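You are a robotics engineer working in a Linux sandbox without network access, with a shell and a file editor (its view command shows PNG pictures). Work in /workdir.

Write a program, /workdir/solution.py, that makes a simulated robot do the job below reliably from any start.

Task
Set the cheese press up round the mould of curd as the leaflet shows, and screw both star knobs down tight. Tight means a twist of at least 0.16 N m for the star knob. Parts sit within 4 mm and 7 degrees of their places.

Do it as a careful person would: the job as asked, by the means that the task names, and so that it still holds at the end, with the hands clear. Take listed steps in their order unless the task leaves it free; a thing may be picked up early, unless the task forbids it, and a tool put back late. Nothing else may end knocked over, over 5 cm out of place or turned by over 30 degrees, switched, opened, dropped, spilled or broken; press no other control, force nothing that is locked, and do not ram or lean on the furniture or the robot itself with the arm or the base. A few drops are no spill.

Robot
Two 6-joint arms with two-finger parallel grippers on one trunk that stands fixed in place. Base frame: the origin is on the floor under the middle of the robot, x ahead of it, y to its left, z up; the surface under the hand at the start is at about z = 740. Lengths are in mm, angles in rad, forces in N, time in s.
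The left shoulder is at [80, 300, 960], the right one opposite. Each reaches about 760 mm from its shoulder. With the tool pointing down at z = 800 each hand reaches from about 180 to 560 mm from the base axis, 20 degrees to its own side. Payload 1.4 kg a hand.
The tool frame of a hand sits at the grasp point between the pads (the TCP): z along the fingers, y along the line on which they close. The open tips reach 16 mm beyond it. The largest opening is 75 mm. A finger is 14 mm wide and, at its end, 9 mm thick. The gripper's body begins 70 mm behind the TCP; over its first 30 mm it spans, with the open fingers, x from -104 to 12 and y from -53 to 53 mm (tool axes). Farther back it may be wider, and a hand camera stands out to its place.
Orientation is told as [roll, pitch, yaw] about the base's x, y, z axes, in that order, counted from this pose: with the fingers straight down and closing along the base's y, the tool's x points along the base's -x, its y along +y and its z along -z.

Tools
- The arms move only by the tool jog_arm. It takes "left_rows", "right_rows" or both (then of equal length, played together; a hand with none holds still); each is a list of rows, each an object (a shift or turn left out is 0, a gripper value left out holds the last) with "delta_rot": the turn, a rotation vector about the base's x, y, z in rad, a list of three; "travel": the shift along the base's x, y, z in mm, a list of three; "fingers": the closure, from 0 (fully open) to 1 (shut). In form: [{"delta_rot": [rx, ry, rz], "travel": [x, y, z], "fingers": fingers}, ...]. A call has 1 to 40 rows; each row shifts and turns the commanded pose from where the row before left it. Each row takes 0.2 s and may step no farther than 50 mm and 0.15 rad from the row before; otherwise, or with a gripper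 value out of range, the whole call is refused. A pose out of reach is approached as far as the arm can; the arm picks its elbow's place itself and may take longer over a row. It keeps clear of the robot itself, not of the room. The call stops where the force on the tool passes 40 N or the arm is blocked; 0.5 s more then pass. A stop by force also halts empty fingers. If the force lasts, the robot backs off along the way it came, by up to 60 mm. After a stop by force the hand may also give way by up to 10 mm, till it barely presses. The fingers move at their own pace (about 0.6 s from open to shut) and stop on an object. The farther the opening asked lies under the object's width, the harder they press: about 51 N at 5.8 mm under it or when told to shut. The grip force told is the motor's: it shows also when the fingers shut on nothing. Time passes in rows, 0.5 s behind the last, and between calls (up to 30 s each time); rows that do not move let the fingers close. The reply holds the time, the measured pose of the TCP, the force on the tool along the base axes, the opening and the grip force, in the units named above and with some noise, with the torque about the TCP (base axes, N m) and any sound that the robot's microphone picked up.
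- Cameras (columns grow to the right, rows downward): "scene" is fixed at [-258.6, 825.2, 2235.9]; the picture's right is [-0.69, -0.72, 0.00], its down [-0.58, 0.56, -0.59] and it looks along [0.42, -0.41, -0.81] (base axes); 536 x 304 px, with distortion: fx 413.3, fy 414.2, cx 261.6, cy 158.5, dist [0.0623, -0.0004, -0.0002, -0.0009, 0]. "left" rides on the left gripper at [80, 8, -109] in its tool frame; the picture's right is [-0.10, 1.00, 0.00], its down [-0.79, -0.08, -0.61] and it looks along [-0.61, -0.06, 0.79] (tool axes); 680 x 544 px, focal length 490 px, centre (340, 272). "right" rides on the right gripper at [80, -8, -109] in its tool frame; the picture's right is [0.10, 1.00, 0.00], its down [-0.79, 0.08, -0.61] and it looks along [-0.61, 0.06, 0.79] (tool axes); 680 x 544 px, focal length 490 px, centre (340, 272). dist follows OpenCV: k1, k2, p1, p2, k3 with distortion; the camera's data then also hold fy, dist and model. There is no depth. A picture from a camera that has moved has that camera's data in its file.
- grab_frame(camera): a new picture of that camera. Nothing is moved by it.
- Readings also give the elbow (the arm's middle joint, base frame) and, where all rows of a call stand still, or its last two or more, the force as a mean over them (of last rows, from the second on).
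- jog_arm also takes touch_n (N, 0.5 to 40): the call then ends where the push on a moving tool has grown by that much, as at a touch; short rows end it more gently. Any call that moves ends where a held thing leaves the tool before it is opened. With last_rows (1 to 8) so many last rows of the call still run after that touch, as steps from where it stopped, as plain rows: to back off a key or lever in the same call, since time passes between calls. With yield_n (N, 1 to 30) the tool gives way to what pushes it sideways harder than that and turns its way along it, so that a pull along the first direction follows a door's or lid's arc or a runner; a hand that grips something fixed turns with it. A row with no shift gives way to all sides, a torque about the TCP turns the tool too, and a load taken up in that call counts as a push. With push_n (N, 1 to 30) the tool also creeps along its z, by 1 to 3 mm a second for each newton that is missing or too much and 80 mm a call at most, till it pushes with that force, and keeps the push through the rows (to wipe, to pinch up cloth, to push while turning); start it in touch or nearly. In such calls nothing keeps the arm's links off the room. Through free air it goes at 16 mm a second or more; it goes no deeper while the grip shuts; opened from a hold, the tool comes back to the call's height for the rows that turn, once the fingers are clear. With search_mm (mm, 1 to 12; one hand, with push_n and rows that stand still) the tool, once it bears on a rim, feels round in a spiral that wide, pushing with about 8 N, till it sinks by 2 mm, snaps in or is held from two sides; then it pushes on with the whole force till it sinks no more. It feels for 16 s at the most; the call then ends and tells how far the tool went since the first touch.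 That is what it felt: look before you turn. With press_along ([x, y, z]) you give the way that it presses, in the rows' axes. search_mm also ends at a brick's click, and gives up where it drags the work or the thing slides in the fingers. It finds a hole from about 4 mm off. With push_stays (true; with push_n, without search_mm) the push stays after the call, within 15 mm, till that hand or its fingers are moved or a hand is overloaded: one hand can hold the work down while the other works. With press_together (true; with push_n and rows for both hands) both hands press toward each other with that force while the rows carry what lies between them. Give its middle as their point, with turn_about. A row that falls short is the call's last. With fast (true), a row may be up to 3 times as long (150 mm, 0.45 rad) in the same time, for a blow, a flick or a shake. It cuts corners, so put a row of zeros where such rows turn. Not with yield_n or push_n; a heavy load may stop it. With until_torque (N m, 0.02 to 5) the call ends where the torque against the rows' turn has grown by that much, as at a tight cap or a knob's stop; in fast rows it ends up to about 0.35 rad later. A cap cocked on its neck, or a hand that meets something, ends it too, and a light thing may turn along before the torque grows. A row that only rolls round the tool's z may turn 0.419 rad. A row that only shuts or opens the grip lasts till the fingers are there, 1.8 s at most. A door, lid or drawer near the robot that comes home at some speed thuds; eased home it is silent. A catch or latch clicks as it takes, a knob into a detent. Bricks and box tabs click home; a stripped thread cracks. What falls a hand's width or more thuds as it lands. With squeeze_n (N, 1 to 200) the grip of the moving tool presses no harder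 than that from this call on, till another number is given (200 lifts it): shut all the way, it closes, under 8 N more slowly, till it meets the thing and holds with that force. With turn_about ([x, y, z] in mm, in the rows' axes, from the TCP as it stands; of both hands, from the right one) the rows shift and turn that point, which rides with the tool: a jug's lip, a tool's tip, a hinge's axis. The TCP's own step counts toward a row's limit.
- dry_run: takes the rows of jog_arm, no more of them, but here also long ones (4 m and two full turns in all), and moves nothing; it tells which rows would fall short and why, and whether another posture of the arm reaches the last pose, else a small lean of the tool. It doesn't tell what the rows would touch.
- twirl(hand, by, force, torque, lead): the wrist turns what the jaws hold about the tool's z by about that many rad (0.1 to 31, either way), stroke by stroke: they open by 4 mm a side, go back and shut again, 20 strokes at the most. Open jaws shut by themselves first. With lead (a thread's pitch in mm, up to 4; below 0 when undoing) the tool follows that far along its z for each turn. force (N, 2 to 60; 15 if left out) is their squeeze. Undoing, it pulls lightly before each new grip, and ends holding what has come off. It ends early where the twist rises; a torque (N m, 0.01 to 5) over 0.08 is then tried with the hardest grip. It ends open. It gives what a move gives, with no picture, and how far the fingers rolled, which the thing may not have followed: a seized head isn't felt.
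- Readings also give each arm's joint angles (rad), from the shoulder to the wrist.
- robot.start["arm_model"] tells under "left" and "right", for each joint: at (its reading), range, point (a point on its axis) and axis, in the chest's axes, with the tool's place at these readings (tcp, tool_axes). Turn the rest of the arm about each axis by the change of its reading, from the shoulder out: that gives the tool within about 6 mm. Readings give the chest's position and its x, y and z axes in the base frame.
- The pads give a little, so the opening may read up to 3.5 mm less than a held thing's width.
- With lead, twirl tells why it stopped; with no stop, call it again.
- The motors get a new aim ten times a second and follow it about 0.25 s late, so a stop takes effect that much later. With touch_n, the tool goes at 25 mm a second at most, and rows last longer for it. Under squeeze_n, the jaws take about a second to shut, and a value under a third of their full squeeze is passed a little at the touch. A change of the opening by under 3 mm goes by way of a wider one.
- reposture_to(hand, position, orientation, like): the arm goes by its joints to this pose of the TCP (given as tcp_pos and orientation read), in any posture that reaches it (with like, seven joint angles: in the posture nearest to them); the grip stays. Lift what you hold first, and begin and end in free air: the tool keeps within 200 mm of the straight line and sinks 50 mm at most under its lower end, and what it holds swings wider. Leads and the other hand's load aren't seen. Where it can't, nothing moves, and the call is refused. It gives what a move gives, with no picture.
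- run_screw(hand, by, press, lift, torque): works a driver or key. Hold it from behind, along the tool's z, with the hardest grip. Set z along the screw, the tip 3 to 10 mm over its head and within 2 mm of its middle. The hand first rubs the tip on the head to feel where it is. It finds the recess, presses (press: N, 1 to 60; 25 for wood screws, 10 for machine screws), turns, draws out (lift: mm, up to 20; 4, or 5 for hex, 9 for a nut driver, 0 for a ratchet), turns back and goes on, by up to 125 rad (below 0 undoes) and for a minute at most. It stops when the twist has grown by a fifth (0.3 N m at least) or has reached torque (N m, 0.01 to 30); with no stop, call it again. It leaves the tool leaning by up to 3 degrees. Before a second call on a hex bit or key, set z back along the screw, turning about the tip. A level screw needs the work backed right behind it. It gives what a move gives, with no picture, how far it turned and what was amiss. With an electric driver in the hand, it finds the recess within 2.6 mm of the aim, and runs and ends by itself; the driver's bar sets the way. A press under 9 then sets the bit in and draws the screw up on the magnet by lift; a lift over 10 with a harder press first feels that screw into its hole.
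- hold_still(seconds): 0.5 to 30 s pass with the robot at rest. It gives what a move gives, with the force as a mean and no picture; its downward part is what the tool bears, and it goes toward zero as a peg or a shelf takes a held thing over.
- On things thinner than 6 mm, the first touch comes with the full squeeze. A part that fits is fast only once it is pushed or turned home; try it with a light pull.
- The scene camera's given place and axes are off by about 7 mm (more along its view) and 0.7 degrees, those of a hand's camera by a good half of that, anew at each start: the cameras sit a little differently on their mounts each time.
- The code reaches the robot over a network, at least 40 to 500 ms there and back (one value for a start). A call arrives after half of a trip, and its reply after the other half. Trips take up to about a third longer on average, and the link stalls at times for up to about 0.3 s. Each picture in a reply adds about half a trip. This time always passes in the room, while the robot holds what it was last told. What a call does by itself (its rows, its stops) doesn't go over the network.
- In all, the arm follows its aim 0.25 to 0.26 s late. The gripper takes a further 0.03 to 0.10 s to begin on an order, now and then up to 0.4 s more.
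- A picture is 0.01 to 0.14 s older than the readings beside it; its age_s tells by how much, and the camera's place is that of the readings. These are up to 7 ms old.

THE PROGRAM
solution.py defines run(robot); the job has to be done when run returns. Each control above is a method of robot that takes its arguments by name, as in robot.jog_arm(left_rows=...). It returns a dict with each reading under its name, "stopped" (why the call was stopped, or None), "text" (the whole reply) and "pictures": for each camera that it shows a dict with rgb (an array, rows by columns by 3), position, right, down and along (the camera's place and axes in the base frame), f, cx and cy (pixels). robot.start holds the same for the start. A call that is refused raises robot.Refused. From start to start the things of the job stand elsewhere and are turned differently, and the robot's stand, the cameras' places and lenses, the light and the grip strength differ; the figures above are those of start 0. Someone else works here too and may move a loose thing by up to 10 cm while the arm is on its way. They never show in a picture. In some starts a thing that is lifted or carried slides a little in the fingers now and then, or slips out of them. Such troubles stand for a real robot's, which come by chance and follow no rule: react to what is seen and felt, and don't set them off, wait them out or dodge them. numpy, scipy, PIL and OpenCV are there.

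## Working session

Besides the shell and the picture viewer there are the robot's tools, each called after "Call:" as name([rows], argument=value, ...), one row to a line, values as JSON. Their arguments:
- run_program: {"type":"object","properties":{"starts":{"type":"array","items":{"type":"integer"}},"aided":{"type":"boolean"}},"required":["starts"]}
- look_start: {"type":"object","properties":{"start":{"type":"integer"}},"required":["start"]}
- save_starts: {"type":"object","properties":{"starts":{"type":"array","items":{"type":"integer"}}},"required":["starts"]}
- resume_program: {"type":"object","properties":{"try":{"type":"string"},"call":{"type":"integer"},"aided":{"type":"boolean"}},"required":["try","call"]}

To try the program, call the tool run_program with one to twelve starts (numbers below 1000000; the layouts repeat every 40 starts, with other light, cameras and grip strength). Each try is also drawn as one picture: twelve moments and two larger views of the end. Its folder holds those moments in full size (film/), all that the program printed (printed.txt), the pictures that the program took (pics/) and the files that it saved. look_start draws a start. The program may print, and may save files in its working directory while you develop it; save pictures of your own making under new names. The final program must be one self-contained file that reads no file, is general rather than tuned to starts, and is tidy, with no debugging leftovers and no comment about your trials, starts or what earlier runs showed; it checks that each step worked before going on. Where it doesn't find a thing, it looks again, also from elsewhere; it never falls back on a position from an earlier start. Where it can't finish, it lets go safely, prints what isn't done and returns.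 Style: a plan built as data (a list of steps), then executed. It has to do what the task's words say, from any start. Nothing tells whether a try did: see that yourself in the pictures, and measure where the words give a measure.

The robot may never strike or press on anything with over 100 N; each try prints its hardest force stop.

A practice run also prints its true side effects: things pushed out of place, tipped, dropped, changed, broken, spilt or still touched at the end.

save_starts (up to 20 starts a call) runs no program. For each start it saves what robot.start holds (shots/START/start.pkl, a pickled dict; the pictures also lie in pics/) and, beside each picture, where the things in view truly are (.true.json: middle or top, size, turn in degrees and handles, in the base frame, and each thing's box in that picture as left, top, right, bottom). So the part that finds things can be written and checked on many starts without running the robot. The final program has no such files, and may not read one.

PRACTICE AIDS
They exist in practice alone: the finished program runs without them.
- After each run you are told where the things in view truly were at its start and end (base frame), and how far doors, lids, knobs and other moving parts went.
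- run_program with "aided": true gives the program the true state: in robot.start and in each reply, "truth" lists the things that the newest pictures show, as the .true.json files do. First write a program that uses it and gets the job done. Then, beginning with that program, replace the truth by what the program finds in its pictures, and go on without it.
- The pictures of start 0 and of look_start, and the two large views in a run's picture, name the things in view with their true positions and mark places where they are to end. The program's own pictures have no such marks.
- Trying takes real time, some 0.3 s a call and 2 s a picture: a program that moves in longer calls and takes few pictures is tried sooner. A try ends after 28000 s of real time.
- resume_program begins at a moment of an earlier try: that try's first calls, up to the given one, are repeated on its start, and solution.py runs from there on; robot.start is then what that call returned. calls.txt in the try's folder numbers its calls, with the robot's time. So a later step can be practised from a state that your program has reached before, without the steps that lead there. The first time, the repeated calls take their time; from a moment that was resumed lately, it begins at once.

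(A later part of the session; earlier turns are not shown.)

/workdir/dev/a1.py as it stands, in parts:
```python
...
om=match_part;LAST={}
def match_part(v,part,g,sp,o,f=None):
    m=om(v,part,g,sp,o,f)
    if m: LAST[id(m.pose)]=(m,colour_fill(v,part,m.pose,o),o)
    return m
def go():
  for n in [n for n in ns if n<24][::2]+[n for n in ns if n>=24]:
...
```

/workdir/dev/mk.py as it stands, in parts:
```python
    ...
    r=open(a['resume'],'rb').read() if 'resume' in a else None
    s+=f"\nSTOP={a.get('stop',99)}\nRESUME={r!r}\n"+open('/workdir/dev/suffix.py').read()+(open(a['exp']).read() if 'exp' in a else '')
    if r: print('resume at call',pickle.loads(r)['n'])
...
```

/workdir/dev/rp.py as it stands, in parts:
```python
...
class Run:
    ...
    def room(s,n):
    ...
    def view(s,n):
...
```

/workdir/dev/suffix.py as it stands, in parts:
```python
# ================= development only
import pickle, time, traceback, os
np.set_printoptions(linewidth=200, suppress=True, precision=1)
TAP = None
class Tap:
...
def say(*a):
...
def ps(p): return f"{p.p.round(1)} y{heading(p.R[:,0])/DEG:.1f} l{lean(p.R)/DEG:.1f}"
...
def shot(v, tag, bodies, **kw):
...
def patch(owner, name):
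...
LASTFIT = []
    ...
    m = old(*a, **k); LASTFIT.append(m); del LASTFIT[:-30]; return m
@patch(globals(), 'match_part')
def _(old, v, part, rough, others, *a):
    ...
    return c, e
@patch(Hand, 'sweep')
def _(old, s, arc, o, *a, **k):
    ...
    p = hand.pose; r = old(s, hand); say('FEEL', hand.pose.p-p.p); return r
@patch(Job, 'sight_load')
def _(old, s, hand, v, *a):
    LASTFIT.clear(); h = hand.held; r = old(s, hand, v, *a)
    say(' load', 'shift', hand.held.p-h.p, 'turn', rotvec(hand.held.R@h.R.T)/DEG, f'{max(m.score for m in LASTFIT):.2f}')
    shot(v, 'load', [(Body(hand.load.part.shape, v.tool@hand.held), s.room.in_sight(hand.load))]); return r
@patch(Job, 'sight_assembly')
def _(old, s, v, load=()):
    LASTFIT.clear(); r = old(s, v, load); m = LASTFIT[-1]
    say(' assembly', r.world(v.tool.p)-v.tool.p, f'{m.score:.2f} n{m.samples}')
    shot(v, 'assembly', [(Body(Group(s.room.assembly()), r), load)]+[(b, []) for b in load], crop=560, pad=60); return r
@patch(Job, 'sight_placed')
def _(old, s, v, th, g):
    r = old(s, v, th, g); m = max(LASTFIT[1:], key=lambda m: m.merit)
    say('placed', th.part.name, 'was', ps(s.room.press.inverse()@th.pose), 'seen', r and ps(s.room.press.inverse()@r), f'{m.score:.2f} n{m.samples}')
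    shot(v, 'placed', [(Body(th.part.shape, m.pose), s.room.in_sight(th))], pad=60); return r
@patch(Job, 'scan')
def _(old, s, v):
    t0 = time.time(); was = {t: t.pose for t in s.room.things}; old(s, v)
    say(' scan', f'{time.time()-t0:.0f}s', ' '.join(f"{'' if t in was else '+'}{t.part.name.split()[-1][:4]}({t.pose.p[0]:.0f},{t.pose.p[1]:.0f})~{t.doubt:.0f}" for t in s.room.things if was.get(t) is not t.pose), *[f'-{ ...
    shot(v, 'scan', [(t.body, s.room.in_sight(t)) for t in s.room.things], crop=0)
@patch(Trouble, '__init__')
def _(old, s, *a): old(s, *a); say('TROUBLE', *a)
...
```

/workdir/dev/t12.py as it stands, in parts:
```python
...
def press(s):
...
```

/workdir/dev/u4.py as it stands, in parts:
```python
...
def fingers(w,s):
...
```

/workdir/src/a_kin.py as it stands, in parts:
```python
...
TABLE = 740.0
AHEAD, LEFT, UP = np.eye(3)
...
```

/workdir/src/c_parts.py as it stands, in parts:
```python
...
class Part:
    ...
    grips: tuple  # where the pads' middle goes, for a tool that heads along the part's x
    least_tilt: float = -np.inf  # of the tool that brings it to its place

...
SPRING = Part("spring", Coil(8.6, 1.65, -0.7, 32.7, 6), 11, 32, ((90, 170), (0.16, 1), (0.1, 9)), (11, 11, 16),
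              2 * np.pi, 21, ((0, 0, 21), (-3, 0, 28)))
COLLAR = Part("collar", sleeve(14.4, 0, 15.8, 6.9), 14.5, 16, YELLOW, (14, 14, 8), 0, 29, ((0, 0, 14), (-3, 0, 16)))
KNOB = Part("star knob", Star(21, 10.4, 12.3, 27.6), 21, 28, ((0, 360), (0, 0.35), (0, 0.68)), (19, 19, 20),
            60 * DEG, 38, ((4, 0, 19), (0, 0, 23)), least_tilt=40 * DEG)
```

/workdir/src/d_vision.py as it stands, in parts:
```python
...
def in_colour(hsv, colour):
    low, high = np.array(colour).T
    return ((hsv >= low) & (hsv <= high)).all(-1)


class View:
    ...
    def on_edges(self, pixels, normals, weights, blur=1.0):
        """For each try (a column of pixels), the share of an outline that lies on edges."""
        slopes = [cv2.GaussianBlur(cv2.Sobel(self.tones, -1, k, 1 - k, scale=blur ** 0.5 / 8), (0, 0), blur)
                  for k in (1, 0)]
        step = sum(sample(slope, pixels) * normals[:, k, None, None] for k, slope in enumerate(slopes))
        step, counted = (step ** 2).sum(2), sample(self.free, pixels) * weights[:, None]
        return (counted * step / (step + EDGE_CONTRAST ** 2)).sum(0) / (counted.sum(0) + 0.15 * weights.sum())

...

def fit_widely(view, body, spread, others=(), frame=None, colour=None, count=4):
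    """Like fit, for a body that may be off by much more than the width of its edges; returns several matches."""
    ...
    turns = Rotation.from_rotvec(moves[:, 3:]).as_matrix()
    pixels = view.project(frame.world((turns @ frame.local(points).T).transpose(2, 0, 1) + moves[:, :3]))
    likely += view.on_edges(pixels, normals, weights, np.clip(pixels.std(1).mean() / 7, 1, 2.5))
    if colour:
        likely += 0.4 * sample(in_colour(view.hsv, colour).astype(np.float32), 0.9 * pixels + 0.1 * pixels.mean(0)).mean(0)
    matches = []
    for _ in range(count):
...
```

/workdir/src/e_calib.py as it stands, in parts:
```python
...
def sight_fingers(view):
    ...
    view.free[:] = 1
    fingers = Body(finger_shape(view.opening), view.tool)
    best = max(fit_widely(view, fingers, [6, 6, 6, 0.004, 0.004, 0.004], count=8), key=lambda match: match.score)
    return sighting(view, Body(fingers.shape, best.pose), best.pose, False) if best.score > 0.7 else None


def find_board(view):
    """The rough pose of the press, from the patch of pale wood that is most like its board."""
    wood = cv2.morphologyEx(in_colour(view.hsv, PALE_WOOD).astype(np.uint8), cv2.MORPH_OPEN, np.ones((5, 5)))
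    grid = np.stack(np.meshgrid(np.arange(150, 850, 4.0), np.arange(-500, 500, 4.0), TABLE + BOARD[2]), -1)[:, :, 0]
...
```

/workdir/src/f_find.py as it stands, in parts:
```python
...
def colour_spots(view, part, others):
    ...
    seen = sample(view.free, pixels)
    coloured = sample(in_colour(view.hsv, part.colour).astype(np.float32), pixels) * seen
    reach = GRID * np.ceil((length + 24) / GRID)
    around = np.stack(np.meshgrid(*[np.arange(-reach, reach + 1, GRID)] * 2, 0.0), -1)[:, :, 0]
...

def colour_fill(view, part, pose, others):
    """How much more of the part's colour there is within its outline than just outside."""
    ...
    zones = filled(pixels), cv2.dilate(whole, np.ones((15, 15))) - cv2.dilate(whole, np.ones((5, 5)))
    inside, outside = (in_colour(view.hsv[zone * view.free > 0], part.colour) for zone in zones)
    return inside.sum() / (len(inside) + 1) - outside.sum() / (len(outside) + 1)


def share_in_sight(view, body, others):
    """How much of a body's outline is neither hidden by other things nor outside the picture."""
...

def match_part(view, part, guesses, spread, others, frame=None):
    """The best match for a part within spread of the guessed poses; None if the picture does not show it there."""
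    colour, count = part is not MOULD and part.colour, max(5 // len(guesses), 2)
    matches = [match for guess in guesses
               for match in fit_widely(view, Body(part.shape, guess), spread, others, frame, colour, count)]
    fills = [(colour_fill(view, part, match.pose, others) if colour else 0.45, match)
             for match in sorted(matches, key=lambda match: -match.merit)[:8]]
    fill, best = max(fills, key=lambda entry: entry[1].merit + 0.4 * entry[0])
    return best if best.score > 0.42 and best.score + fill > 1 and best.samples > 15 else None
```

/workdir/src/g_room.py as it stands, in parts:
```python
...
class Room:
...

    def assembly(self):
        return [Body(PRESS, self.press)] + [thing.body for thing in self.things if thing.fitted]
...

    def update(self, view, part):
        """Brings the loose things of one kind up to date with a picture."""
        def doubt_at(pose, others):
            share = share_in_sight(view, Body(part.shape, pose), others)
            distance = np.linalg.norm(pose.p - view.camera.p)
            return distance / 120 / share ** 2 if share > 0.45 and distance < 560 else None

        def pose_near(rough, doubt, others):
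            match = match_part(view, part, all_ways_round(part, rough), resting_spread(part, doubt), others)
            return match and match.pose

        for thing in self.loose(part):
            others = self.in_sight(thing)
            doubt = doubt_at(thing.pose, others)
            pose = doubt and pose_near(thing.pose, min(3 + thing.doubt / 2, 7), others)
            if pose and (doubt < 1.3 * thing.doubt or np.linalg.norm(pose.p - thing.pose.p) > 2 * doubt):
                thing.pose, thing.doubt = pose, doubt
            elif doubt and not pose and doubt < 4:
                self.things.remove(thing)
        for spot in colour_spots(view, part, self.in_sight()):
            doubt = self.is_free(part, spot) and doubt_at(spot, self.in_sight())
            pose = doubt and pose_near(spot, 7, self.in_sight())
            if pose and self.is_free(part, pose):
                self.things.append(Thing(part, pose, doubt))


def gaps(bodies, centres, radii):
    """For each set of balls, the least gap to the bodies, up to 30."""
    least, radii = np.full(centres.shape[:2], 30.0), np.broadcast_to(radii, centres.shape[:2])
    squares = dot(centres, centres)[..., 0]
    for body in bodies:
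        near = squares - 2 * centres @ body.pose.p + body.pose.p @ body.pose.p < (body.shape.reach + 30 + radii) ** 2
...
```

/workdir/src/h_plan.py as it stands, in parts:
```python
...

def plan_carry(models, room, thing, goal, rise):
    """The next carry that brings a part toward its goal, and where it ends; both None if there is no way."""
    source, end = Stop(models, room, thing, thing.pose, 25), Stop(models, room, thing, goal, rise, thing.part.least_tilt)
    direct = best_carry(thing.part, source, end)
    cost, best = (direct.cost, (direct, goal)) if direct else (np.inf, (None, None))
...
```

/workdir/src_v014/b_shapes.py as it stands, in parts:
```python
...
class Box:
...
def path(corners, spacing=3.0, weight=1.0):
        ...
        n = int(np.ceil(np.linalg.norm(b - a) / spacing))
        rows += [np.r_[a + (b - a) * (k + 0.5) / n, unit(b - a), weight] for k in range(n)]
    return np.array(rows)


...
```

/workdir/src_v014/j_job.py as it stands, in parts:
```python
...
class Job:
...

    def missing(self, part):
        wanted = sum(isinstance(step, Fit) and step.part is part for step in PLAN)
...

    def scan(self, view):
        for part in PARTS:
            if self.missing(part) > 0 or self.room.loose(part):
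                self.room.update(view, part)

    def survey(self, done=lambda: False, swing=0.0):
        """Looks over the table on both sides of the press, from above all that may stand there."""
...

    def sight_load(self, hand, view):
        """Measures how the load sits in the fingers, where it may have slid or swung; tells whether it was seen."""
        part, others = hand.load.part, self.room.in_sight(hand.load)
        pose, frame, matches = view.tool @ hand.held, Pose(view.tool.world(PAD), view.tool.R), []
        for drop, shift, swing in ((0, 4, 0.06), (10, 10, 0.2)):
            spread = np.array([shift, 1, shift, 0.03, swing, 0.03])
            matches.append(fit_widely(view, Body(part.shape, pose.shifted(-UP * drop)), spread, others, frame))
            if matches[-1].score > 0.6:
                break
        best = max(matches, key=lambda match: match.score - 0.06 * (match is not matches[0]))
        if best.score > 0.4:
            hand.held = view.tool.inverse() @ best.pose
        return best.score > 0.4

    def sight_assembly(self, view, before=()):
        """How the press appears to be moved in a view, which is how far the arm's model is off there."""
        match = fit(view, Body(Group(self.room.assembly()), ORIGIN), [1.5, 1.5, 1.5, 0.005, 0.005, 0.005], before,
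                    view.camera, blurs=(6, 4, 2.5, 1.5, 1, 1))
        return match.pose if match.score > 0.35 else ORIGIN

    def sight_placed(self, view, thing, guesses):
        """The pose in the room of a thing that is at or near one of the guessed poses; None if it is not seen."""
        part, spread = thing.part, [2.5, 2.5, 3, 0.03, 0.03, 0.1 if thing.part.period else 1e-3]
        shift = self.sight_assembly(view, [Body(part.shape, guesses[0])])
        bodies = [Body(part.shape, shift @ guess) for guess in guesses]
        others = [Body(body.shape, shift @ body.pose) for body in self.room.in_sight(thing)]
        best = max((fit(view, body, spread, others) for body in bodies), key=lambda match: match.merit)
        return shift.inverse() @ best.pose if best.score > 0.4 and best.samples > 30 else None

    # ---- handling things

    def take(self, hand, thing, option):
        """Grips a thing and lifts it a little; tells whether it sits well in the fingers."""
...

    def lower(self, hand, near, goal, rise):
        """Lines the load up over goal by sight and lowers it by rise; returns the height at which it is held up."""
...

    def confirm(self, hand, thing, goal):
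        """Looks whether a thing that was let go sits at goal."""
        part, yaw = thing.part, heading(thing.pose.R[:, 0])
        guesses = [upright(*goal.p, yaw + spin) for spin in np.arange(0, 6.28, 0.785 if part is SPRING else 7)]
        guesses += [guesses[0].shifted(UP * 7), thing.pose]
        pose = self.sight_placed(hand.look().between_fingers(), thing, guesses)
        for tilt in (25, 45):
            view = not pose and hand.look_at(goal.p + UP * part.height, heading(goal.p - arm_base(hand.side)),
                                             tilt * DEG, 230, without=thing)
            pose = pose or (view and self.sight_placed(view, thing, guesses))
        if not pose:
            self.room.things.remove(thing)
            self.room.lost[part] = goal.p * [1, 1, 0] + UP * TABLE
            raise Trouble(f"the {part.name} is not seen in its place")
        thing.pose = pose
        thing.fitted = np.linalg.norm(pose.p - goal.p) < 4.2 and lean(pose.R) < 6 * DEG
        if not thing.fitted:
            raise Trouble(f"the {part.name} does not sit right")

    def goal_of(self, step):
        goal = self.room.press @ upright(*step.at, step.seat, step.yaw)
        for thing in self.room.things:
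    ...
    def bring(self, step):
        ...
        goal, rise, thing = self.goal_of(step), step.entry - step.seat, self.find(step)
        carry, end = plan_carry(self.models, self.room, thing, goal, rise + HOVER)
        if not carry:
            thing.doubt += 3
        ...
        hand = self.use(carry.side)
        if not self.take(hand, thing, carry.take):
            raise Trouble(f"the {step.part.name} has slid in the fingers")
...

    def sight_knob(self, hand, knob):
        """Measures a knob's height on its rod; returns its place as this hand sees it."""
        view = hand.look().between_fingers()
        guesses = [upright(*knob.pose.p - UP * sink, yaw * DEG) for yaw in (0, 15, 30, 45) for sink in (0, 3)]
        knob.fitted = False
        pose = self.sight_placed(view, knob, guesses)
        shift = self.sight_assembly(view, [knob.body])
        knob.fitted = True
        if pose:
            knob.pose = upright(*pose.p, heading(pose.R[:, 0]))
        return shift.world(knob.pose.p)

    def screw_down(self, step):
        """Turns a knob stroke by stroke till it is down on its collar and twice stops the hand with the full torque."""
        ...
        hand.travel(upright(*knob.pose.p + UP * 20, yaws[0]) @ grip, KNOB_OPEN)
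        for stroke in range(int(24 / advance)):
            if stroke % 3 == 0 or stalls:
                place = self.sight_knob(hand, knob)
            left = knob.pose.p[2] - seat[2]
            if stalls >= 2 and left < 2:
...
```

```bash
cd /workdir; export OMP_NUM_THREADS=1; sed -i 's/^def go():/import fin;fin.match_part=match_part\ndef go():/' dev/a1.py
(python dev/a1.py 013_start2 bar; python dev/a1.py 013_start17 bar;  python dev/a1.py 013_start31 knob,tray,mould,bar) > /tmp/a 2>&1 &
python dev/a1.py 014_start47 | cut -c1-150; wait; cat /tmp/a
```

```text
Mon Dec 21 12:55:51 2026    /tmp/prof

         8197924 function calls (8190872 primitive calls) in 135.760 seconds

   Ordered by: cumulative time
   List reduced from 588 to 32 due to restriction <32>

   ncalls  tottime  percall  cumtime  percall filename:lineno(function)
     11/1    0.000    0.000  135.789  135.789 {built-in method builtins.exec}
        1    0.002    0.002  135.789  135.789 <string>:1(<module>)
        1    0.005    0.005  135.786  135.786 /workdir/dev/a1.py:14(go)
      112    0.010    0.000  135.038    1.206 /workdir/src/g_room.py:91(update)
       97    0.001    0.000  112.999    1.165 /workdir/src/g_room.py:98(pose_near)
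       97    0.003    0.000  112.982    1.165 /workdir/dev/a1.py:9(match_part)
       97    0.020    0.000  112.375    1.159 /workdir/src/f_find.py:69(match_part)
      300    4.988    0.017  103.521    0.345 /workdir/src/d_vision.py:153(fit_widely)
     1032    2.537    0.002   61.326    0.059 /workdir/src/d_vision.py:124(fit)
     6358    0.626    0.000   53.032    0.008 /workdir/src/d_vision.py:79(outline)
     6605    0.754    0.000   43.497    0.007 /workdir/src/d_vision.py:73(shows)
    74972    1.842    0.000   43.362    0.001 /workdir/src/b_shapes.py:163(hides)
   236968    8.237    0.000   29.301    0.000 /workdir/src/b_shapes.py:42(hides)
   561861   21.917    0.000   21.917    0.000 {method 'reduce' of 'numpy.ufunc' objects}
      112    1.568    0.014   19.698    0.176 /workdir/src/f_find.py:9(colour_spots)
   262084   11.750    0.000   15.167    0.000 /workdir/src/b_shapes.py:18(span_in_circle)
      300    0.813    0.003   12.778    0.043 /workdir/src/d_vision.py:103(on_edges)
      728   10.592    0.015   10.592    0.015 {filter2D}
      598    0.117    0.000    9.431    0.016 /workdir/src/f_find.py:38(colour_fill)
36452/29847    0.253    0.000    8.859    0.000 /workdir/src/d_vision.py:9(sample)
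   292596    8.306    0.000    8.417    0.000 /workdir/src/b_shapes.py:11(span_between)
     1586    4.307    0.003    8.332    0.005 /workdir/src/d_vision.py:27(in_colour)
    29847    7.655    0.000    7.655    0.000 {remap}
     5760    0.727    0.000    7.638    0.001 {built-in method builtins.sum}
     5460    2.453    0.000    7.443    0.001 /workdir/src/d_vision.py:88(nearest_edges)
    55628    1.668    0.000    6.935    0.000 /workdir/src/b_shapes.py:63(hides)
     3204    0.328    0.000    6.430    0.002 /workdir/src/b_shapes.py:148(edges)
    36781    4.201    0.000    6.207    0.000 /workdir/src/d_vision.py:63(project)
   290587    0.482    0.000    5.454    0.000 {method 'sum' of 'numpy.ndarray' objects}
     1835    0.020    0.000    4.335    0.002 {method 'mean' of 'numpy.ndarray' objects}
   258776    4.322    0.000    4.322    0.000 /workdir/src/a_kin.py:87(local)


18 bar NEW [ 1.53  1.47 -1.04] doubt 14.1 sc 0.91 n106 fill 0.88
22 bar  [ 0.99  1.71 -0.7 ] doubt 13.4 sc 0.82 n121 fill 0.90
24 bar  [ 2.67  2.86 -0.31] doubt 10.1 sc 0.88 n140 fill 0.91
26 bar  [ 3.23 -0.57 -0.03] doubt 3.8 sc 0.84 n201 fill 0.89
32 bar  [ 1.35 -1.23  0.46] doubt 3.2 sc 0.91 n239 fill 0.85
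43 bar  [ 0.61 -0.63  0.77] doubt 3.1 sc 0.93 n229 fill 0.83
9 bar NEW [ -1.45 -35.93  -0.19] doubt 4.3 sc 0.42 n205 fill 0.83
9 star knob NEW [-5.58 32.06 -0.52] doubt 11.3 sc 0.47 n44 fill 0.62
9 mould NEW [ 2.5  -0.09  0.45] doubt 8.8 sc 0.67 n148 fill 0.33
13 star knob NEW [ 2.47 -3.02 -1.57] doubt 8.2 sc 0.80 n63 fill 0.71
13 mould  [ 1.01 -0.46  2.33] doubt 8.2 sc 0.71 n200 fill 0.31
18 star knob  [ 2.93 -0.79 -1.36] doubt 5.7 sc 0.86 n63 fill 0.57
18 whey tray NEW [1.14 0.89 0.68] doubt 7.0 sc 0.89 n212 fill 0.99
18 bar NEW [ 1.55  0.98 -0.62] doubt 8.3 sc 0.90 n119 fill 0.91
22 star knob  [ 2.42 -0.14 -1.09] doubt 5.8 sc 0.93 n62 fill 0.59
22 whey tray  [1.81 0.9  1.09] doubt 4.9 sc 0.88 n289 fill 0.99
22 bar  [ 1.52  0.93 -0.15] doubt 10.7 sc 0.85 n136 fill 0.91
24 bar  [0.78 0.78 0.36] doubt 4.2 sc 0.89 n219 fill 0.87
26 star knob  [ 2.12  0.7  -0.88] doubt 5.1 sc 0.90 n60 fill 0.52
28 star knob  [ 1.2  -0.29 -0.96] doubt 4.0 sc 0.83 n77 fill 0.40
28 star knob NEW [ 3.17  0.77 -0.28] doubt 10.3 sc 0.66 n29 fill 0.78
33 whey tray  [ 0.71 -0.   -0.09] doubt 6.1 sc 0.91 n231 fill 1.00
33 mould  [-1.16 -0.19  2.15] doubt 4.2 sc 0.72 n268 fill 0.10
33 bar  [ 0.15 -0.35  0.2 ] doubt 4.3 sc 0.85 n198 fill 0.86
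35 mould  [-0.7   2.3   1.77] doubt 3.3 sc 0.74 n266 fill 0.17
37 mould  [-0.15  2.11  1.88] doubt 3.5 sc 0.73 n264 fill -0.10
39 whey tray  [ 1.07  0.53 -0.53] doubt 4.6 sc 0.84 n257 fill 1.00
41 bar  [0.81 0.47 0.39] doubt 3.1 sc 0.83 n228 fill 0.85
```

```bash
cd /workdir; python - <<'E'
import re
def sub(f,a,b,n=1):
    s=open(f).read();assert s.count(a)>=1,(f,a);open(f,'w').write(s.replace(a,b) if n==0 else s.replace(a,b,n))
sub('src/d_vision.py','''    low, high = np.array(colour).T
    return ((hsv >= low) & (hsv <= high)).all(-1)
''','''    return cv2.inRange(hsv, *zip(*np.array(colour, float))) // 255
''')
sub('src/d_vision.py','''        slopes = [cv2.GaussianBlur(cv2.Sobel(self.tones, -1, k, 1 - k, scale=blur ** 0.5 / 8), (0, 0), blur)
                  for k in (1, 0)]
        step = sum(sample(slope, pixels) * normals[:, k, None, None] for k, slope in enumerate(slopes))
        step, counted = (step ** 2).sum(2), sample(self.free, pixels) * weights[:, None]
''','''        smooth, pixels = cv2.GaussianBlur(self.tones, (0, 0), blur), pixels.astype(np.float32)
        across = normals[:, None].astype(np.float32)
        step = sample(smooth, pixels + across) - sample(smooth, pixels - across)
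        step, counted = np.einsum("ijk,ijk->ij", step, step) * blur / 4, sample(self.free, pixels) * weights[:, None]
''')
sub('src/d_vision.py','''    if colour:
        likely += 0.4 * sample(in_colour(view.hsv, colour).astype(np.float32), 0.9 * pixels + 0.1 * pixels.mean(0)).mean(0)
''','''    if colour:
        likely += 0.4 * sample(in_colour(view.hsv, colour), 0.9 * pixels + 0.1 * pixels.mean(0)).mean(0)
''')
sub('src/d_vision.py','''    pixels = view.project(frame.world((turns @ frame.local(points).T).transpose(2, 0, 1) + moves[:, :3]))
''','''    points = frame.world((turns @ frame.local(points).T).transpose(2, 0, 1) + moves[:, :3])
    pixels = view.project(points).astype(np.float32)
    others = [other for other in others if other.hides(view.camera.p, points[:, :8].reshape(-1, 3)).any()]
''')
sub('src/d_vision.py','''smooth, pixels = cv2.GaussianBlur(self.tones, (0, 0), blur), pixels.astype(np.float32)
        across = normals[:, None].astype(np.float32)
''','''smooth, across = cv2.GaussianBlur(self.tones, (0, 0), blur), normals[:, None].astype(np.float32)
''')
sub('src/e_calib.py','in_colour(view.hsv, PALE_WOOD).astype(np.uint8)','in_colour(view.hsv, PALE_WOOD)',0)
sub('src/f_find.py','''    coloured = sample(in_colour(view.hsv, part.colour).astype(np.float32), pixels) * seen
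''','''    coloured = sample(in_colour(view.hsv, part.colour).astype(np.float32), pixels) * seen
''')
sub('src/f_find.py','''    inside, outside = (in_colour(view.hsv[zone * view.free > 0], part.colour) for zone in zones)
''','''    inside, outside = (in_colour(view.hsv, part.colour)[zone * view.free > 0] for zone in zones)
''')
E
grep -n "Pose.world\|def world" -A2 src/a_kin.py; export OMP_NUM_THREADS=1; python dev/a1.py 013_start2 | cut -c1-150 | head -40
```

```text
84:    def world(self, points):
85-        return np.asarray(points, float) @ self.R.T + self.p
86-
Mon Dec 21 12:58:47 2026    /tmp/prof

         7883585 function calls (7875392 primitive calls) in 107.101 seconds

   Ordered by: cumulative time
   List reduced from 594 to 32 due to restriction <32>

   ncalls  tottime  percall  cumtime  percall filename:lineno(function)
     11/1    0.000    0.000  107.135  107.135 {built-in method builtins.exec}
        1    0.000    0.000  107.135  107.135 <string>:1(<module>)
        1    0.012    0.012  107.135  107.135 /workdir/dev/a1.py:14(go)
      120    0.011    0.000  106.315    0.886 /workdir/src/g_room.py:91(update)
      116    0.002    0.000   85.537    0.737 /workdir/src/g_room.py:98(pose_near)
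      116    0.004    0.000   85.518    0.737 /workdir/dev/a1.py:9(match_part)
      116    0.023    0.000   84.696    0.730 /workdir/src/f_find.py:69(match_part)
      348    4.456    0.013   71.216    0.205 /workdir/src/d_vision.py:151(fit_widely)
     1188    2.652    0.002   34.504    0.029 /workdir/src/d_vision.py:122(fit)
     7477    0.644    0.000   27.146    0.004 /workdir/src/d_vision.py:78(outline)
    34041    0.840    0.000   19.329    0.001 /workdir/src/b_shapes.py:163(hides)
      120    1.512    0.013   18.393    0.153 /workdir/src/f_find.py:9(colour_spots)
     7746    0.377    0.000   16.466    0.002 /workdir/src/d_vision.py:72(shows)
      840    0.170    0.000   14.267    0.017 /workdir/src/f_find.py:38(colour_fill)
   348217   13.453    0.000   13.453    0.000 {method 'reduce' of 'numpy.ufunc' objects}
   114321    3.592    0.000   12.991    0.000 /workdir/src/b_shapes.py:42(hides)
      780   11.324    0.015   11.324    0.015 {filter2D}
      348    2.264    0.007    8.829    0.025 /workdir/src/d_vision.py:102(on_edges)
     4730    0.459    0.000    8.649    0.002 /workdir/src/b_shapes.py:148(edges)
42269/34523    0.266    0.000    7.997    0.000 /workdir/src/d_vision.py:9(sample)
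     6288    2.549    0.000    7.613    0.001 /workdir/src/d_vision.py:87(nearest_edges)
    34523    7.392    0.000    7.392    0.000 {remap}
    42947    4.579    0.000    6.806    0.000 /workdir/src/d_vision.py:62(project)
   123534    5.141    0.000    6.710    0.000 /workdir/src/b_shapes.py:18(span_in_circle)
     9460    1.176    0.000    5.655    0.001 /workdir/src/b_shapes.py:84(path)
     2520    2.033    0.001    5.573    0.002 /workdir/src/f_find.py:49(<genexpr>)
     2139    0.023    0.000    4.569    0.002 {method 'mean' of 'numpy.ndarray' objects}
     2141    0.370    0.000    4.532    0.002 /workdir/src/d_vision.py:27(in_colour)
    16486    4.402    0.000    4.427    0.000 /workdir/src/a_kin.py:84(world)
```

```bash
cd /workdir; python - <<'E'
def sub(f,a,b,n=1):
    s=open(f).read();assert s.count(a)>=1,(f,a);open(f,'w').write(s.replace(a,b) if n==0 else s.replace(a,b,n))
s=open('src/d_vision.py').read()
s=s[:s.index('def fit_widely')]+'''def likely_starts(view, body, spread, others, frame, colour, count):
    """Tries a body's outline at many poses within spread; returns the best few, each with how well it fits."""
    frame, outline = frame or Pose(body.pose.p, np.eye(3)), view.outline(body, others)
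    if len(outline[0]) < 6:
        return []
    points, _, normals, weights = (column[::len(column) // 90 + 1] for column in outline)
    moves = np.random.default_rng(0).normal(size=(700 * count, 6))
    likely, moves = -0.004 * (moves ** 2).sum(1), moves * spread
    turns = Rotation.from_rotvec(moves[:, 3:]).as_matrix()
    pixels = view.project(frame.world((turns @ frame.local(points).T).transpose(2, 0, 1) + moves[:, :3]))
    pixels, starts = pixels.astype(np.float32), []
    likely += view.on_edges(pixels, normals, weights, np.clip(pixels[0].std(0).mean() / 7, 1, 2.5))
    if colour:
        likely += 0.4 * sample(in_colour(view.hsv, colour), 0.9 * pixels + 0.1 * pixels.mean(0)).mean(0)
    for _ in range(count):
        k = likely.argmax()
        starts.append((likely[k], body, frame @ Pose(moves[k, :3], turns[k]) @ frame.inverse() @ body.pose))
        likely[np.abs(pixels[::8] - pixels[::8, [k]]).mean((0, 2)) < 2.5] = -np.inf
    return starts


def fit_widely(view, shape, guesses, spread, others=(), frame=None, colour=None, count=5):
    """Like fit, for a thing that may be off by much more than the width of its edges; returns several matches."""
    bodies = [Body(shape, guess) for guess in guesses]
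    edges = bodies[0].pose.world(shape.edges(bodies[0].pose.local(view.camera.p))[:, :3])
    cloud = edges + np.random.default_rng(0).normal(size=edges.shape) * max(spread[:3])
    others = [other for other in others if other.hides(view.camera.p, np.vstack([edges, cloud])).any()]
    starts = [start for body in bodies
              for start in likely_starts(view, body, spread, others, frame, colour, max(count // len(bodies), 2))]
    starts = sorted(starts, key=lambda start: -start[0])[:count] + [(0, bodies[0], None)]
    return [fit(view, body, spread, others, frame, start) for _, body, start in starts]
'''
open('src/d_vision.py','w').write(s)
sub('src/e_calib.py','''    fingers = Body(finger_shape(view.opening), view.tool)
    best = max(fit_widely(view, fingers, [6, 6, 6, 0.004, 0.004, 0.004], count=8), key=lambda match: match.score)
    return sighting(view, Body(fingers.shape, best.pose), best.pose, False) if best.score > 0.7 else None
''','''    fingers = finger_shape(view.opening)
    best = max(fit_widely(view, fingers, [view.tool], [6] * 3 + [0.004] * 3, count=12), key=lambda match: match.score)
    return sighting(view, Body(fingers, best.pose), best.pose, False) if best.score > 0.7 else None
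''')
sub('src/b_shapes.py','''        rows += [np.r_[a + (b - a) * (k + 0.5) / n, unit(b - a), weight] for k in range(n)]
    return np.array(rows)
''','''        rows.append(np.c_[a + np.outer(np.arange(n) + 0.5, b - a) / n, np.tile([*unit(b - a), weight], (n, 1))])
    return np.vstack(rows)
''')
s=open('src/f_find.py').read()
a=s.index('def colour_fill');b=s.index('def share_in_sight');c=s.index('def match_part')
s=s[:a]+'''def colour_fill(coloured, view, body, others):
    """How much more of the coloured pixels there are within a body's outline than just outside."""
    def filled(pixels):
        return cv2.fillConvexPoly(np.zeros_like(coloured), cv2.convexHull(pixels.round().astype(np.int32)), 1)

    whole = filled(view.project(body.pose.world(body.shape.edges(body.pose.local(view.camera.p))[:, :3])))
    pixels, free = view.outline(body, others)[1], view.free.astype(np.uint8)
    if len(pixels) < 6:
        return 0.0
    inside, outside = filled(pixels), cv2.dilate(whole, np.ones((15, 15))) - cv2.dilate(whole, np.ones((5, 5)))
    return cv2.mean(coloured, inside & free)[0] - cv2.mean(coloured, outside & free)[0]


'''+s[b:c]+'''def match_part(view, part, guesses, spread, others, frame=None):
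    """The best match for a part within spread of the guessed poses; None if the picture does not show it there."""
    colour, coloured = part is not MOULD and part.colour, in_colour(view.hsv, part.colour)
    fills = [(colour_fill(coloured, view, Body(part.shape, match.pose), others) if colour else 0.45, match)
             for match in fit_widely(view, part.shape, guesses, spread, others, frame, colour)]
    fill, best = max(fills, key=lambda entry: entry[1].merit + 0.4 * entry[0])
    return best if best.score > 0.45 and best.score + fill > 1 and best.samples > 15 else None
'''
open('src/f_find.py','w').write(s)
s=open('src/g_room.py').read()
a=s.index('    def update');b=s.index('def gaps')
s=s[:a]+'''    def update(self, view, part):
        """Brings the loose things of one kind up to date with a picture."""
        def doubt_at(pose, others):
            share = share_in_sight(view, Body(part.shape, pose), others)
            distance = np.linalg.norm(pose.p - view.camera.p)
            return distance / 120 / share ** 2 if share > 0.45 and distance < 560 else np.inf

        def thing_near(rough, reach, doubt, others):
            match = match_part(view, part, all_ways_round(part, rough), resting_spread(part, reach), others)
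            return match and Thing(part, match.pose, doubt * max(0.7 / match.score, 1) ** 3)

        for thing in self.loose(part):
            others = self.in_sight(thing)
            doubt = doubt_at(thing.pose, others)
            if doubt < max(thing.doubt, 4):
                seen = thing_near(thing.pose, min(3 + thing.doubt / 2, 7), doubt, others)
                if seen and (seen.doubt < 1.3 * thing.doubt or np.linalg.norm(seen.pose.p - thing.pose.p) > 2 * doubt):
                    thing.pose, thing.doubt = seen.pose, seen.doubt
                elif not seen and doubt < 4:
                    self.things.remove(thing)
        if sum(thing.part is part and thing.doubt < 6 for thing in self.things) < part.count:
            for spot in colour_spots(view, part, self.in_sight()):
                doubt = doubt_at(spot, self.in_sight()) if self.is_free(part, spot) else np.inf
                seen = doubt < np.inf and thing_near(spot, 7, doubt, self.in_sight())
                if seen and self.is_free(part, seen.pose):
                    self.things.append(seen)
        for thing in sorted((thing for thing in self.things if thing.part is part), key=lambda thing: thing.doubt)[part.count:]:
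            self.things.remove(thing)


'''+s[b:]
open('src/g_room.py','w').write(s)
sub('src/c_parts.py','''    least_tilt: float''','''    count: int = 1
    least_tilt: float''')
sub('src/c_parts.py','((0, 0, 21), (-3, 0, 28)))','((0, 0, 21), (-3, 0, 28)), count=2)')
sub('src/c_parts.py','''COLLAR = Part("collar", sleeve(14.4, 0, 15.8, 6.9), 14.5, 16, YELLOW, (14, 14, 8), 0, 29, ((0, 0, 14), (-3, 0, 16)))''','''COLLAR = Part("collar", sleeve(14.4, 0, 15.8, 6.9), 14.5, 16, YELLOW, (14, 14, 8), 0,
              29, ((0, 0, 14), (-3, 0, 16)), count=2)''')
sub('src/c_parts.py','least_tilt=40 * DEG','count=2, least_tilt=40 * DEG')
E
sed -i 's/colour_fill(v,part,m.pose,o)/colour_fill(in_colour(v.hsv,part.colour),v,Body(part.shape,m.pose),o)/' dev/a1.py
export OMP_NUM_THREADS=1; python dev/z7.py 014_start42 014_start47 014_start61 013_start2 013_start7 > /tmp/a 2>&1 & python dev/z7.py 014_start54 014_start65 014_start71 013_start17 013_start31 > /tmp/b 2>&1; wait; cat /tmp/a /tmp/b
```

```text
014_start42 [True, True, True, True] 31s 11 knob 4.1/-0 y2; coll 4.8/-1; coll 5.5/-1; spri 4.0/-0 y-22; spri 1.7/1 y-79; moul 1.8/1; tray 1.3/1 y-0; bar 1.3/1 y-0; knob 4.6/1 y0; foll 1.9/1; bloc 3.3/-1
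014_start47 [True, True, True, True] 22s 11 moul 1.8/1; bar 2.4/1 y1; knob 3.5/-1 y-6; coll 3.4/-2; spri 2.2/1 y-21; spri 0.1/1 y-91; tray 2.8/1 y0; coll 3.1/-2; knob 2.4/1 y-1; foll 1.8/2; bloc 2.5/2
014_start61 [True, True, True, True] 22s 10 bar 2.8/-0 y0; bloc 2.8/0; moul 3.9/1; knob 2.0/-0 y-1; knob 3.7/3 y-1; spri 1.8/1 y-39; tray 3.3/0 y0; coll 0.8/-0; spri 2.5/-1 y6; foll 3.1/1
013_start2 [True, True, True, True] 31s 11 knob 4.7/-1 y3; coll 5.2/-1; coll 6.0/-1; spri 4.4/0 y23; spri 0.9/2 y-34; moul 1.4/1; tray 1.2/1 y-1; bar 0.9/1 y-1; knob 4.2/2 y-0; foll 1.0/1; bloc 1.4/0
013_start7 [True, True, True, True] 22s 11 moul 1.7/2; bar 2.2/1 y-0; knob 3.8/-1 y-6; coll 4.4/-2; spri 3.2/2 y-21; spri 2.0/1 y-1; tray 1.8/1 y0; coll 5.4/-2; knob 3.0/1 y-1; foll 1.3/2; bloc 2.2/2
014_start54 [True, True, True, True] 29s 10 bar 3.1/1 y1; bloc 2.6/1; spri 2.8/1 y-0; knob 4.2/-0 y0; tray 2.4/1 y0; knob 4.8/1 y0; coll 2.4/-0; spri 3.6/-0 y-149; foll 1.9/2; moul 2.6/1
014_start65 [True, True, True, True] 32s 11 moul 2.8/1; knob 1.5/-1 y1; coll 1.8/-0; spri 3.2/-0 y-48; bar 1.2/1 y1; tray 2.4/0 y0; knob 2.2/1 y1; coll 0.5/-1; spri 1.9/0 y-37; foll 2.1/1; bloc 2.9/-0
014_start71 [True, True, True, True] 48s 10 spri 0.8/1 y47; bar 1.5/0 y-0; tray 4.3/-2 y-0; knob 1.6/-1 y0; coll 0.0/-1; coll 0.9/-1; spri 0.8/-1 y-7; moul 0.9/3; foll 2.7/1; bloc 3.3/-2
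013_start17 [True, True, True, True] 34s 11 knob 2.5/2 y-0; knob 2.5/3 y-1; coll 2.2/-0; coll 2.8/-1; spri 2.4/1 y25; spri 2.3/-0 y12; bar 26.8/-1 y0; tray 1.9/-2 y-0; moul 1.6/1; bloc 2.6/2; foll 0.3/1
013_start31 [True, True, True, True] 50s 11 spri 0.4/1 y92; moul 2.1/2; knob 1.3/-0 y0; coll 1.3/-1; tray 1.2/-0 y-0; bar 0.9/0 y-0; coll 0.9/-0; spri 0.8/-0 y-52; knob 4.2/-0 y-6; foll 1.8/0; bloc 1.5/-2
```

```bash
cd /workdir; python - <<'E'
s=open('src/g_room.py').read()
a=s.index('        if sum(thing.part is part and thing.doubt < 6');b=s.index('def gaps')
s=s[:a]+'''        found = [thing for thing in self.loose(part) if thing.doubt > 6]
        self.things = [thing for thing in self.things if thing not in found]
        for spot in colour_spots(view, part, self.in_sight()) if self.lacks(part) else []:
            doubt = doubt_at(spot, self.in_sight()) if self.is_free(part, spot) else np.inf
            found.append(doubt < np.inf and thing_near(spot, 7, doubt, self.in_sight()))
        for thing in sorted(filter(None, found), key=lambda thing: thing.doubt):
            if self.lacks(part) and self.is_free(part, thing.pose):
                self.things.append(thing)


'''+s[b:]
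s=s.replace('''    def assembly(self):''','''    def lacks(self, part):
        return sum(thing.part is part for thing in self.things) < part.count

    def assembly(self):''')
open('src/g_room.py','w').write(s)
E
export OMP_NUM_THREADS=1; python dev/z7.py 014_start42 014_start47 014_start61 013_start2 013_start7 > /tmp/a 2>&1 & python dev/z7.py 014_start54 014_start65 014_start71 013_start17 013_start31 > /tmp/b 2>&1; wait; cat /tmp/a /tmp/b
```

```text
014_start42 [True, True, True, True] 34s 11 knob 4.1/-0 y2; coll 4.8/-1; coll 5.5/-1; spri 4.0/-0 y-22; spri 1.7/1 y-79; tray 1.3/1 y-0; bar 1.3/1 y-0; knob 4.6/1 y0; moul 1.8/1; foll 1.9/1; bloc 3.4/-1
014_start47 [True, True, True, True] 22s 11 moul 1.8/1; bar 2.4/1 y1; knob 3.5/-1 y-6; coll 3.4/-2; spri 0.1/1 y-91; tray 2.8/1 y0; coll 3.1/-2; spri 2.2/1 y-21; knob 2.4/1 y-1; foll 1.8/2; bloc 2.5/2
014_start61 [True, True, True, True] 24s 10 bar 2.8/-0 y0; bloc 3.0/0; knob 2.0/-0 y-1; knob 3.7/3 y-1; tray 3.3/0 y0; spri 1.8/1 y-39; spri 2.5/-1 y6; moul 3.9/1; foll 3.1/1; coll 0.8/-0
013_start2 [True, True, True, True] 35s 11 knob 4.7/-1 y3; coll 5.2/-1; coll 6.0/-1; spri 4.1/1 y-22; tray 1.2/1 y-1; bar 0.9/1 y-1; knob 4.2/2 y-0; moul 1.4/1; foll 1.0/1; bloc 1.3/-0; spri 0.9/2 y-34
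013_start7 [True, True, True, True] 23s 11 moul 1.7/2; bar 2.2/1 y-0; knob 3.8/-1 y-6; coll 4.4/-2; spri 2.0/1 y-1; tray 1.8/1 y0; coll 5.4/-2; spri 3.2/2 y-21; knob 3.0/1 y-1; foll 1.3/2; bloc 2.2/2
014_start54 [True, True, True, True] 29s 10 bar 3.1/1 y1; bloc 2.5/1; spri 2.8/1 y-0; knob 4.2/-0 y0; tray 2.4/1 y0; knob 4.8/1 y0; coll 2.4/-0; spri 3.6/-0 y-149; moul 2.6/1; foll 1.9/2
014_start65 [True, True, True, True] 32s 11 knob 1.5/-1 y1; coll 1.8/-0; spri 3.2/-0 y-48; moul 2.8/1; bar 1.2/1 y1; tray 2.4/0 y0; coll 0.5/-1; spri 1.9/0 y-37; knob 2.2/1 y1; foll 2.1/1; bloc 2.9/-0
014_start71 [True, True, True, True] 41s 10 spri 0.8/1 y47; tray 4.3/-2 y-0; bar 1.5/0 y-0; knob 1.6/-1 y0; coll 0.9/-1; coll 0.0/-1; spri 0.8/-1 y-7; moul 0.9/3; foll 2.7/1; bloc 2.9/-1
013_start17 [True, True, True, True] 29s 11 knob 2.5/3 y-1; coll 2.2/-0; coll 2.8/-1; spri 2.3/-0 y12; knob 1.9/-0 y-0; tray 1.9/-2 y-0; spri 2.4/1 y25; bar 2.0/1 y0; moul 1.6/1; foll 0.3/1; bloc 2.6/2
013_start31 [True, True, True, True] 49s 11 spri 0.4/1 y92; knob 1.3/-0 y0; tray 1.2/-0 y-0; bar 0.9/0 y-0; coll 1.3/-1; coll 0.9/-0; spri 0.8/-0 y-52; moul 2.1/2; foll 1.8/0; bloc 1.5/-2; knob 4.2/-0 y-6
```

```bash
cd /workdir; python - <<'E'
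s=open('src/j_job.py').read()
def cut(a,b,new):
    global s
    i=s.index(a);j=s.index(b,i);s=s[:i]+new+s[j:]
cut('    def missing(self','    def survey','''    def scan(self, view):
        for part in PARTS:
            self.room.update(view, part)

''')
cut('    def sight_load','    # ---- handling things','''    def sight_load(self, hand, view):
        """Measures how the load sits in the fingers, where it may have slid or swung; tells whether it was seen."""
        part, others = hand.load.part, self.room.in_sight(hand.load)
        pose, frame = view.tool @ hand.held, Pose(view.tool.world(PAD), view.tool.R)
        match = match_part(view, part, [pose], [3, 0.8, 3, 0.02, 0.05, 0.02], others, frame)
        if not match or match.score < 0.65:
            guesses = all_ways_round(part, pose.shifted(-UP * 5))
            slid = match_part(view, part, guesses, [8, 1, 8, 0.03, 0.2, 0.03], others, frame)
            match = slid if slid and (not match or slid.score > match.score + 0.06) else match
        if match:
            hand.held = view.tool.inverse() @ match.pose
        return bool(match)

    def sight_assembly(self, view, before=()):
        """How the press appears to be moved in a view, which is how far the arm's model is off there."""
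        matches = fit_widely(view, Group(self.room.assembly()), [ORIGIN], [2.5] * 3 + [0.005] * 3, before, view.camera)
        best = max(matches, key=lambda match: match.merit)
        return best.pose if best.score > 0.35 else ORIGIN

    def sight_placed(self, view, thing, guess):
        """Where a thing near a guessed pose on the press is, in the room and as the view has it; None if unseen."""
        part = thing.part
        shift = self.sight_assembly(view, [Body(part.shape, guess)])
        others = [Body(body.shape, shift @ body.pose) for body in self.room.in_sight(thing)]
        spread = [2.5, 2.5, 3, 0.03, 0.03, resting_spread(part, 2.5)[5]]
        match = match_part(view, part, all_ways_round(part, shift @ guess), spread, others)
        return match and (shift.inverse() @ match.pose, match.pose)

''')
cut('    def take(','    def lower','''    def take(self, hand, thing, option, lift):
        """Grips a thing and lifts it; tells whether it sits well in the fingers."""
        part, planned, tool = thing.part, thing.pose, option.tool
        hand.travel(tool.shifted(option.way_out), wide_open(part))
        for reach in (7, 2.5):
            match = match_part(hand.look().between_fingers(), part, all_ways_round(part, thing.pose),
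                               resting_spread(part, reach), self.room.in_sight(thing))
            if match and np.linalg.norm(match.pose.p - thing.pose.p) < 2.3 * reach:
                thing.pose, tool = match.pose, option.tool.shifted(match.pose.p - planned.p)
                if 0 < part.period <= np.pi:
                    tool = tool.swung(wrap(rotvec(match.pose.R @ planned.R.T)[2], part.period), match.pose.p)
            elif hand.off(tool) > 20:
                thing.doubt += 4
                raise Trouble(f"the {part.name} is not where it was")
            if hand.off(tool) > 20:
                hand.move(tool.shifted(0.7 * option.way_out), tool, step=10)
            else:
                hand.settle(tool, 1.6)
        hand.open_to(0, squeeze_n=200)
        if not 0.4 * part.width < hand.opening < part.width + 6:
            hand.open_to(wide_open(part))
            hand.move(option.tool.shifted(option.way_out))
            raise Trouble(f"the fingers missed the {part.name}")
        hand.load, hand.held = thing, hand.pose.inverse() @ thing.pose
        hand.held.p[1] = tool.local(thing.pose.p)[1]
        gripped = hand.held.local(PAD)
        hand.push(hand.pose.shifted(UP * lift), step=10)
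        return self.sight_load(hand, hand.look().between_fingers()) and hand.held.local(PAD)[2] - gripped[2] < 7

''')
cut('    def confirm(','    def goal_of','''    def confirm(self, hand, thing, goal):
        """Looks whether a thing that was let go sits at goal, from other sides too if it does not seem to."""
        part, seen = thing.part, None
        guess = upright(*(goal.p + thing.pose.p) / 2, heading(thing.pose.R[:, 0]))
        facing = heading(goal.p - arm_base(hand.side))
        for swing, tilt in ((0, None), (0, 25), (30, 45), (-30, 10)):
            view = (hand.look_at(goal.p + UP * part.height, facing + swing * DEG, tilt * DEG, 230, without=thing)
                    if tilt else hand.look().between_fingers())
            seen = (view and self.sight_placed(view, thing, guess)) or seen
            if seen:
                thing.pose, thing.doubt, off = seen[0], 1, seen[0].p - goal.p
                thing.fitted = np.hypot(*off[:2]) < 5 and -7 < off[2] < 5.5 and lean(thing.pose.R) < 6 * DEG
                if thing.fitted:
                    return
        if seen:
            raise Trouble(f"the {part.name} does not sit right")
        self.room.things.remove(thing)
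        self.room.lost[part] = goal.p * [1, 1, 0] + UP * TABLE
        raise Trouble(f"the {part.name} is not seen in its place")

''')
s=s.replace('''        carry, end = plan_carry(self.models, self.room, thing, goal, rise + HOVER)
''','''        in_press = np.linalg.norm((thing.pose.p - goal.p)[:2]) < 20
        lift = max(goal.p[2] + rise + HOVER - thing.pose.p[2], 10) if in_press else 27
        carry, end = plan_carry(self.models, self.room, thing, goal, lift, rise + HOVER)
''').replace('self.take(hand, thing, carry.take)','self.take(hand, thing, carry.take, lift)')
cut('    def sight_knob','    def screw_down','''    def sight_knob(self, hand, knob):
        """Measures a knob's height on its rod; returns its place as this hand sees it, or None."""
        knob.fitted = False
        seen = self.sight_placed(hand.look().between_fingers(), knob, knob.pose)
        knob.fitted = True
        if seen:
            knob.pose = upright(*seen[0].p, heading(seen[0].R[:, 0]))
        return seen and seen[1].p

''')
s=s.replace('''        for stroke in range(int(24 / advance)):
            if stroke % 3 == 0 or stalls:
                place = self.sight_knob(hand, knob)
''','''        place = knob.pose.p
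        for stroke in range(int(24 / advance)):
            if stroke % 3 == 0 or stalls:
                seen = self.sight_knob(hand, knob)
                place = place if seen is None else seen
''')
open('src/j_job.py','w').write(s)
s=open('src/h_plan.py').read()
s=s.replace('def plan_carry(models, room, thing, goal, rise):','def plan_carry(models, room, thing, goal, lift, rise):').replace('''    source, end = Stop(models, room, thing, thing.pose, 25), Stop(models, room, thing, goal, rise, thing.part.least_tilt)
''','''    source = Stop(models, room, thing, thing.pose, lift)
    end = Stop(models, room, thing, goal, rise, thing.part.least_tilt)
''')
open('src/h_plan.py','w').write(s)

s=open('dev/suffix.py').read()
cut("@patch(globals(), 'match_part')","@patch(Hand, 'sweep')","""LASTM = [None]
@patch(globals(), 'match_part')
def _(old, v, part, g, spread, others, frame=None):
    LASTFIT.clear(); m = old(v, part, g, spread, others, frame); b = m or max(LASTFIT, key=lambda m: m.merit)
    b.fill = colour_fill(in_colour(v.hsv, part.colour), v, Body(part.shape, b.pose), others); b.txt = f'sc {b.score:.2f} fill {b.fill:.2f} n{b.samples}' + ('' if m else ' REJECTED'); LASTM[0] = b
    if sys._getframe(2).f_code.co_name == 'take':
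        say(' match', part.name, ps(b.pose), 'shift', b.pose.p-g[0].p, b.txt); shot(v, 'match', [(Body(part.shape, b.pose), others)])
    return m
@patch(globals(), 'plan_carry')
def _(old, m, room, th, goal, *a):
    t0 = time.time(); c, e = old(m, room, th, goal, *a)
    say('plan', th.part.name, ps(th.pose), c and f"{c.side} tilt {np.arctan2(c.grip.R[0,2],-c.grip.R[2,2])/DEG:.0f} cost {c.cost:.1f} yaw {heading(c.take.tool.R[:,1])/DEG-90:.0f}>{heading(c.leave.tool.R[:,1])/DEG-90:.0f}", 'direct' if e is goal else e and ps(e), f'{time.time()-t0:.0f}s')
    return c, e
""")
cut("@patch(Job, 'sight_load')","@patch(Job, 'scan')","""@patch(Job, 'sight_load')
def _(old, s, hand, v, *a):
    h = hand.held; r = old(s, hand, v, *a)
    say(' load', 'shift', hand.held.p-h.p, 'turn', rotvec(hand.held.R@h.R.T)/DEG, LASTM[0].txt, truth_of(hand.load.part, (v.tool@hand.held).p))
    shot(v, 'load', [(Body(hand.load.part.shape, v.tool@hand.held), s.room.in_sight(hand.load))]); return r
@patch(Job, 'sight_assembly')
def _(old, s, v, load=()):
    LASTFIT.clear(); r = old(s, v, load); m = max(LASTFIT, key=lambda m: m.merit)
    say(' assembly', r.world(v.tool.p)-v.tool.p, f'{m.score:.2f} n{m.samples}')
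    shot(v, 'assembly', [(Body(Group(s.room.assembly()), r), load)]+[(b, []) for b in load], crop=560, pad=60); return r
@patch(Job, 'sight_placed')
def _(old, s, v, th, g):
    r = old(s, v, th, g); m = LASTM[0]
    say('placed', th.part.name, 'was', ps(s.room.press.inverse()@th.pose), 'seen', r and ps(s.room.press.inverse()@r[0]), m.txt)
    shot(v, 'placed', [(Body(th.part.shape, m.pose), s.room.in_sight(th))], pad=60); return r
def truth_of(part, p):
    T = [t for t in TAP.last.get('truth') or [] if t['name'].split()[-1] == part.name.split()[-1]]
    if not T: return ''
    c = min((np.array(t['centre'])-UP*part.height/2 for t in T), key=lambda c: np.linalg.norm(c-p))
    return f'est-true {p-c}'
""")
s=s.replace('import pickle,','import sys, pickle,')
open('dev/suffix.py','w').write(s)
E
grep -n "plan_carry" dev/u14.py dev/y6.py; python - <<'E'
import json,glob
f=glob.glob('/workdir/shots/0/**/*left*.true.json',recursive=True)[0];print(open(f).read()[:1500])
E
```

```text
dev/u14.py:11:            ca,end=plan_carry(M,room,th,goal,rise+HOVER)
{"time_s": 0.0, "things": [{"name": "whey tray", "centre": [490.0, 323.0, 751.0], "size": [124.0, 124.0, 22.0], "yaw": 111.0, "tilt": 0, "foot_top_z": [740.0, 762.0], "box": [279, 144, 493, 333]}, {"name": "curd mould", "centre": [718.0, 278.0, 779.0], "size": [88.0, 88.0, 78.0], "yaw": -130.0, "tilt": 0, "foot_top_z": [740.0, 818.0], "box": [296, 419, 400, 544]}, {"name": "press follower", "centre": [665.0, 431.0, 763.0], "size": [78.0, 78.0, 46.0], "yaw": 3.0, "tilt": 0, "foot_top_z": [740.0, 786.0]}, {"name": "pusher block", "centre": [404.0, 453.0, 761.0], "size": [52.0, 51.0, 42.0], "yaw": -157.0, "tilt": 0, "foot_top_z": [740.0, 782.0], "box": [578, 8, 680, 151]}, {"name": "pressure bar", "centre": [434.0, 109.0, 749.0],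 "size": [212.0, 36.0, 18.0], "yaw": -95.0, "tilt": 0, "foot_top_z": [740.0, 758.0], "box": [0, 163, 192, 243]}, {"name": "press spring", "centre": [410.0, -29.0, 756.0], "size": [22.0, 21.0, 32.0], "yaw": -148.0, "tilt": 0, "foot_top_z": [740.0, 772.0]}, {"name": "brass collar", "centre": [480.0, -186.0, 748.0], "size": [29.0, 29.0, 16.0], "yaw": 23.0, "tilt": 0, "foot_top_z": [740.0, 756.0]}, {"name": "press spring", "centre": [419.0, -253.0, 756.0], "size": [22.0, 21.0, 32.0], "yaw": -88.0, "tilt": 0, "foot_top_z": [740.0, 772.0]}, {"name": "brass collar", "centre": [500.0, -123.0, 748.0], "size": [29.0, 29.0, 16.0], "yaw": -106.0, "tilt": 0, "foot_top_z": [740.0, 756.0]}, {"name": "star knob", "centre": [476.0, -267.0, 754.0], "size": [41.0, 41.0, 28
```

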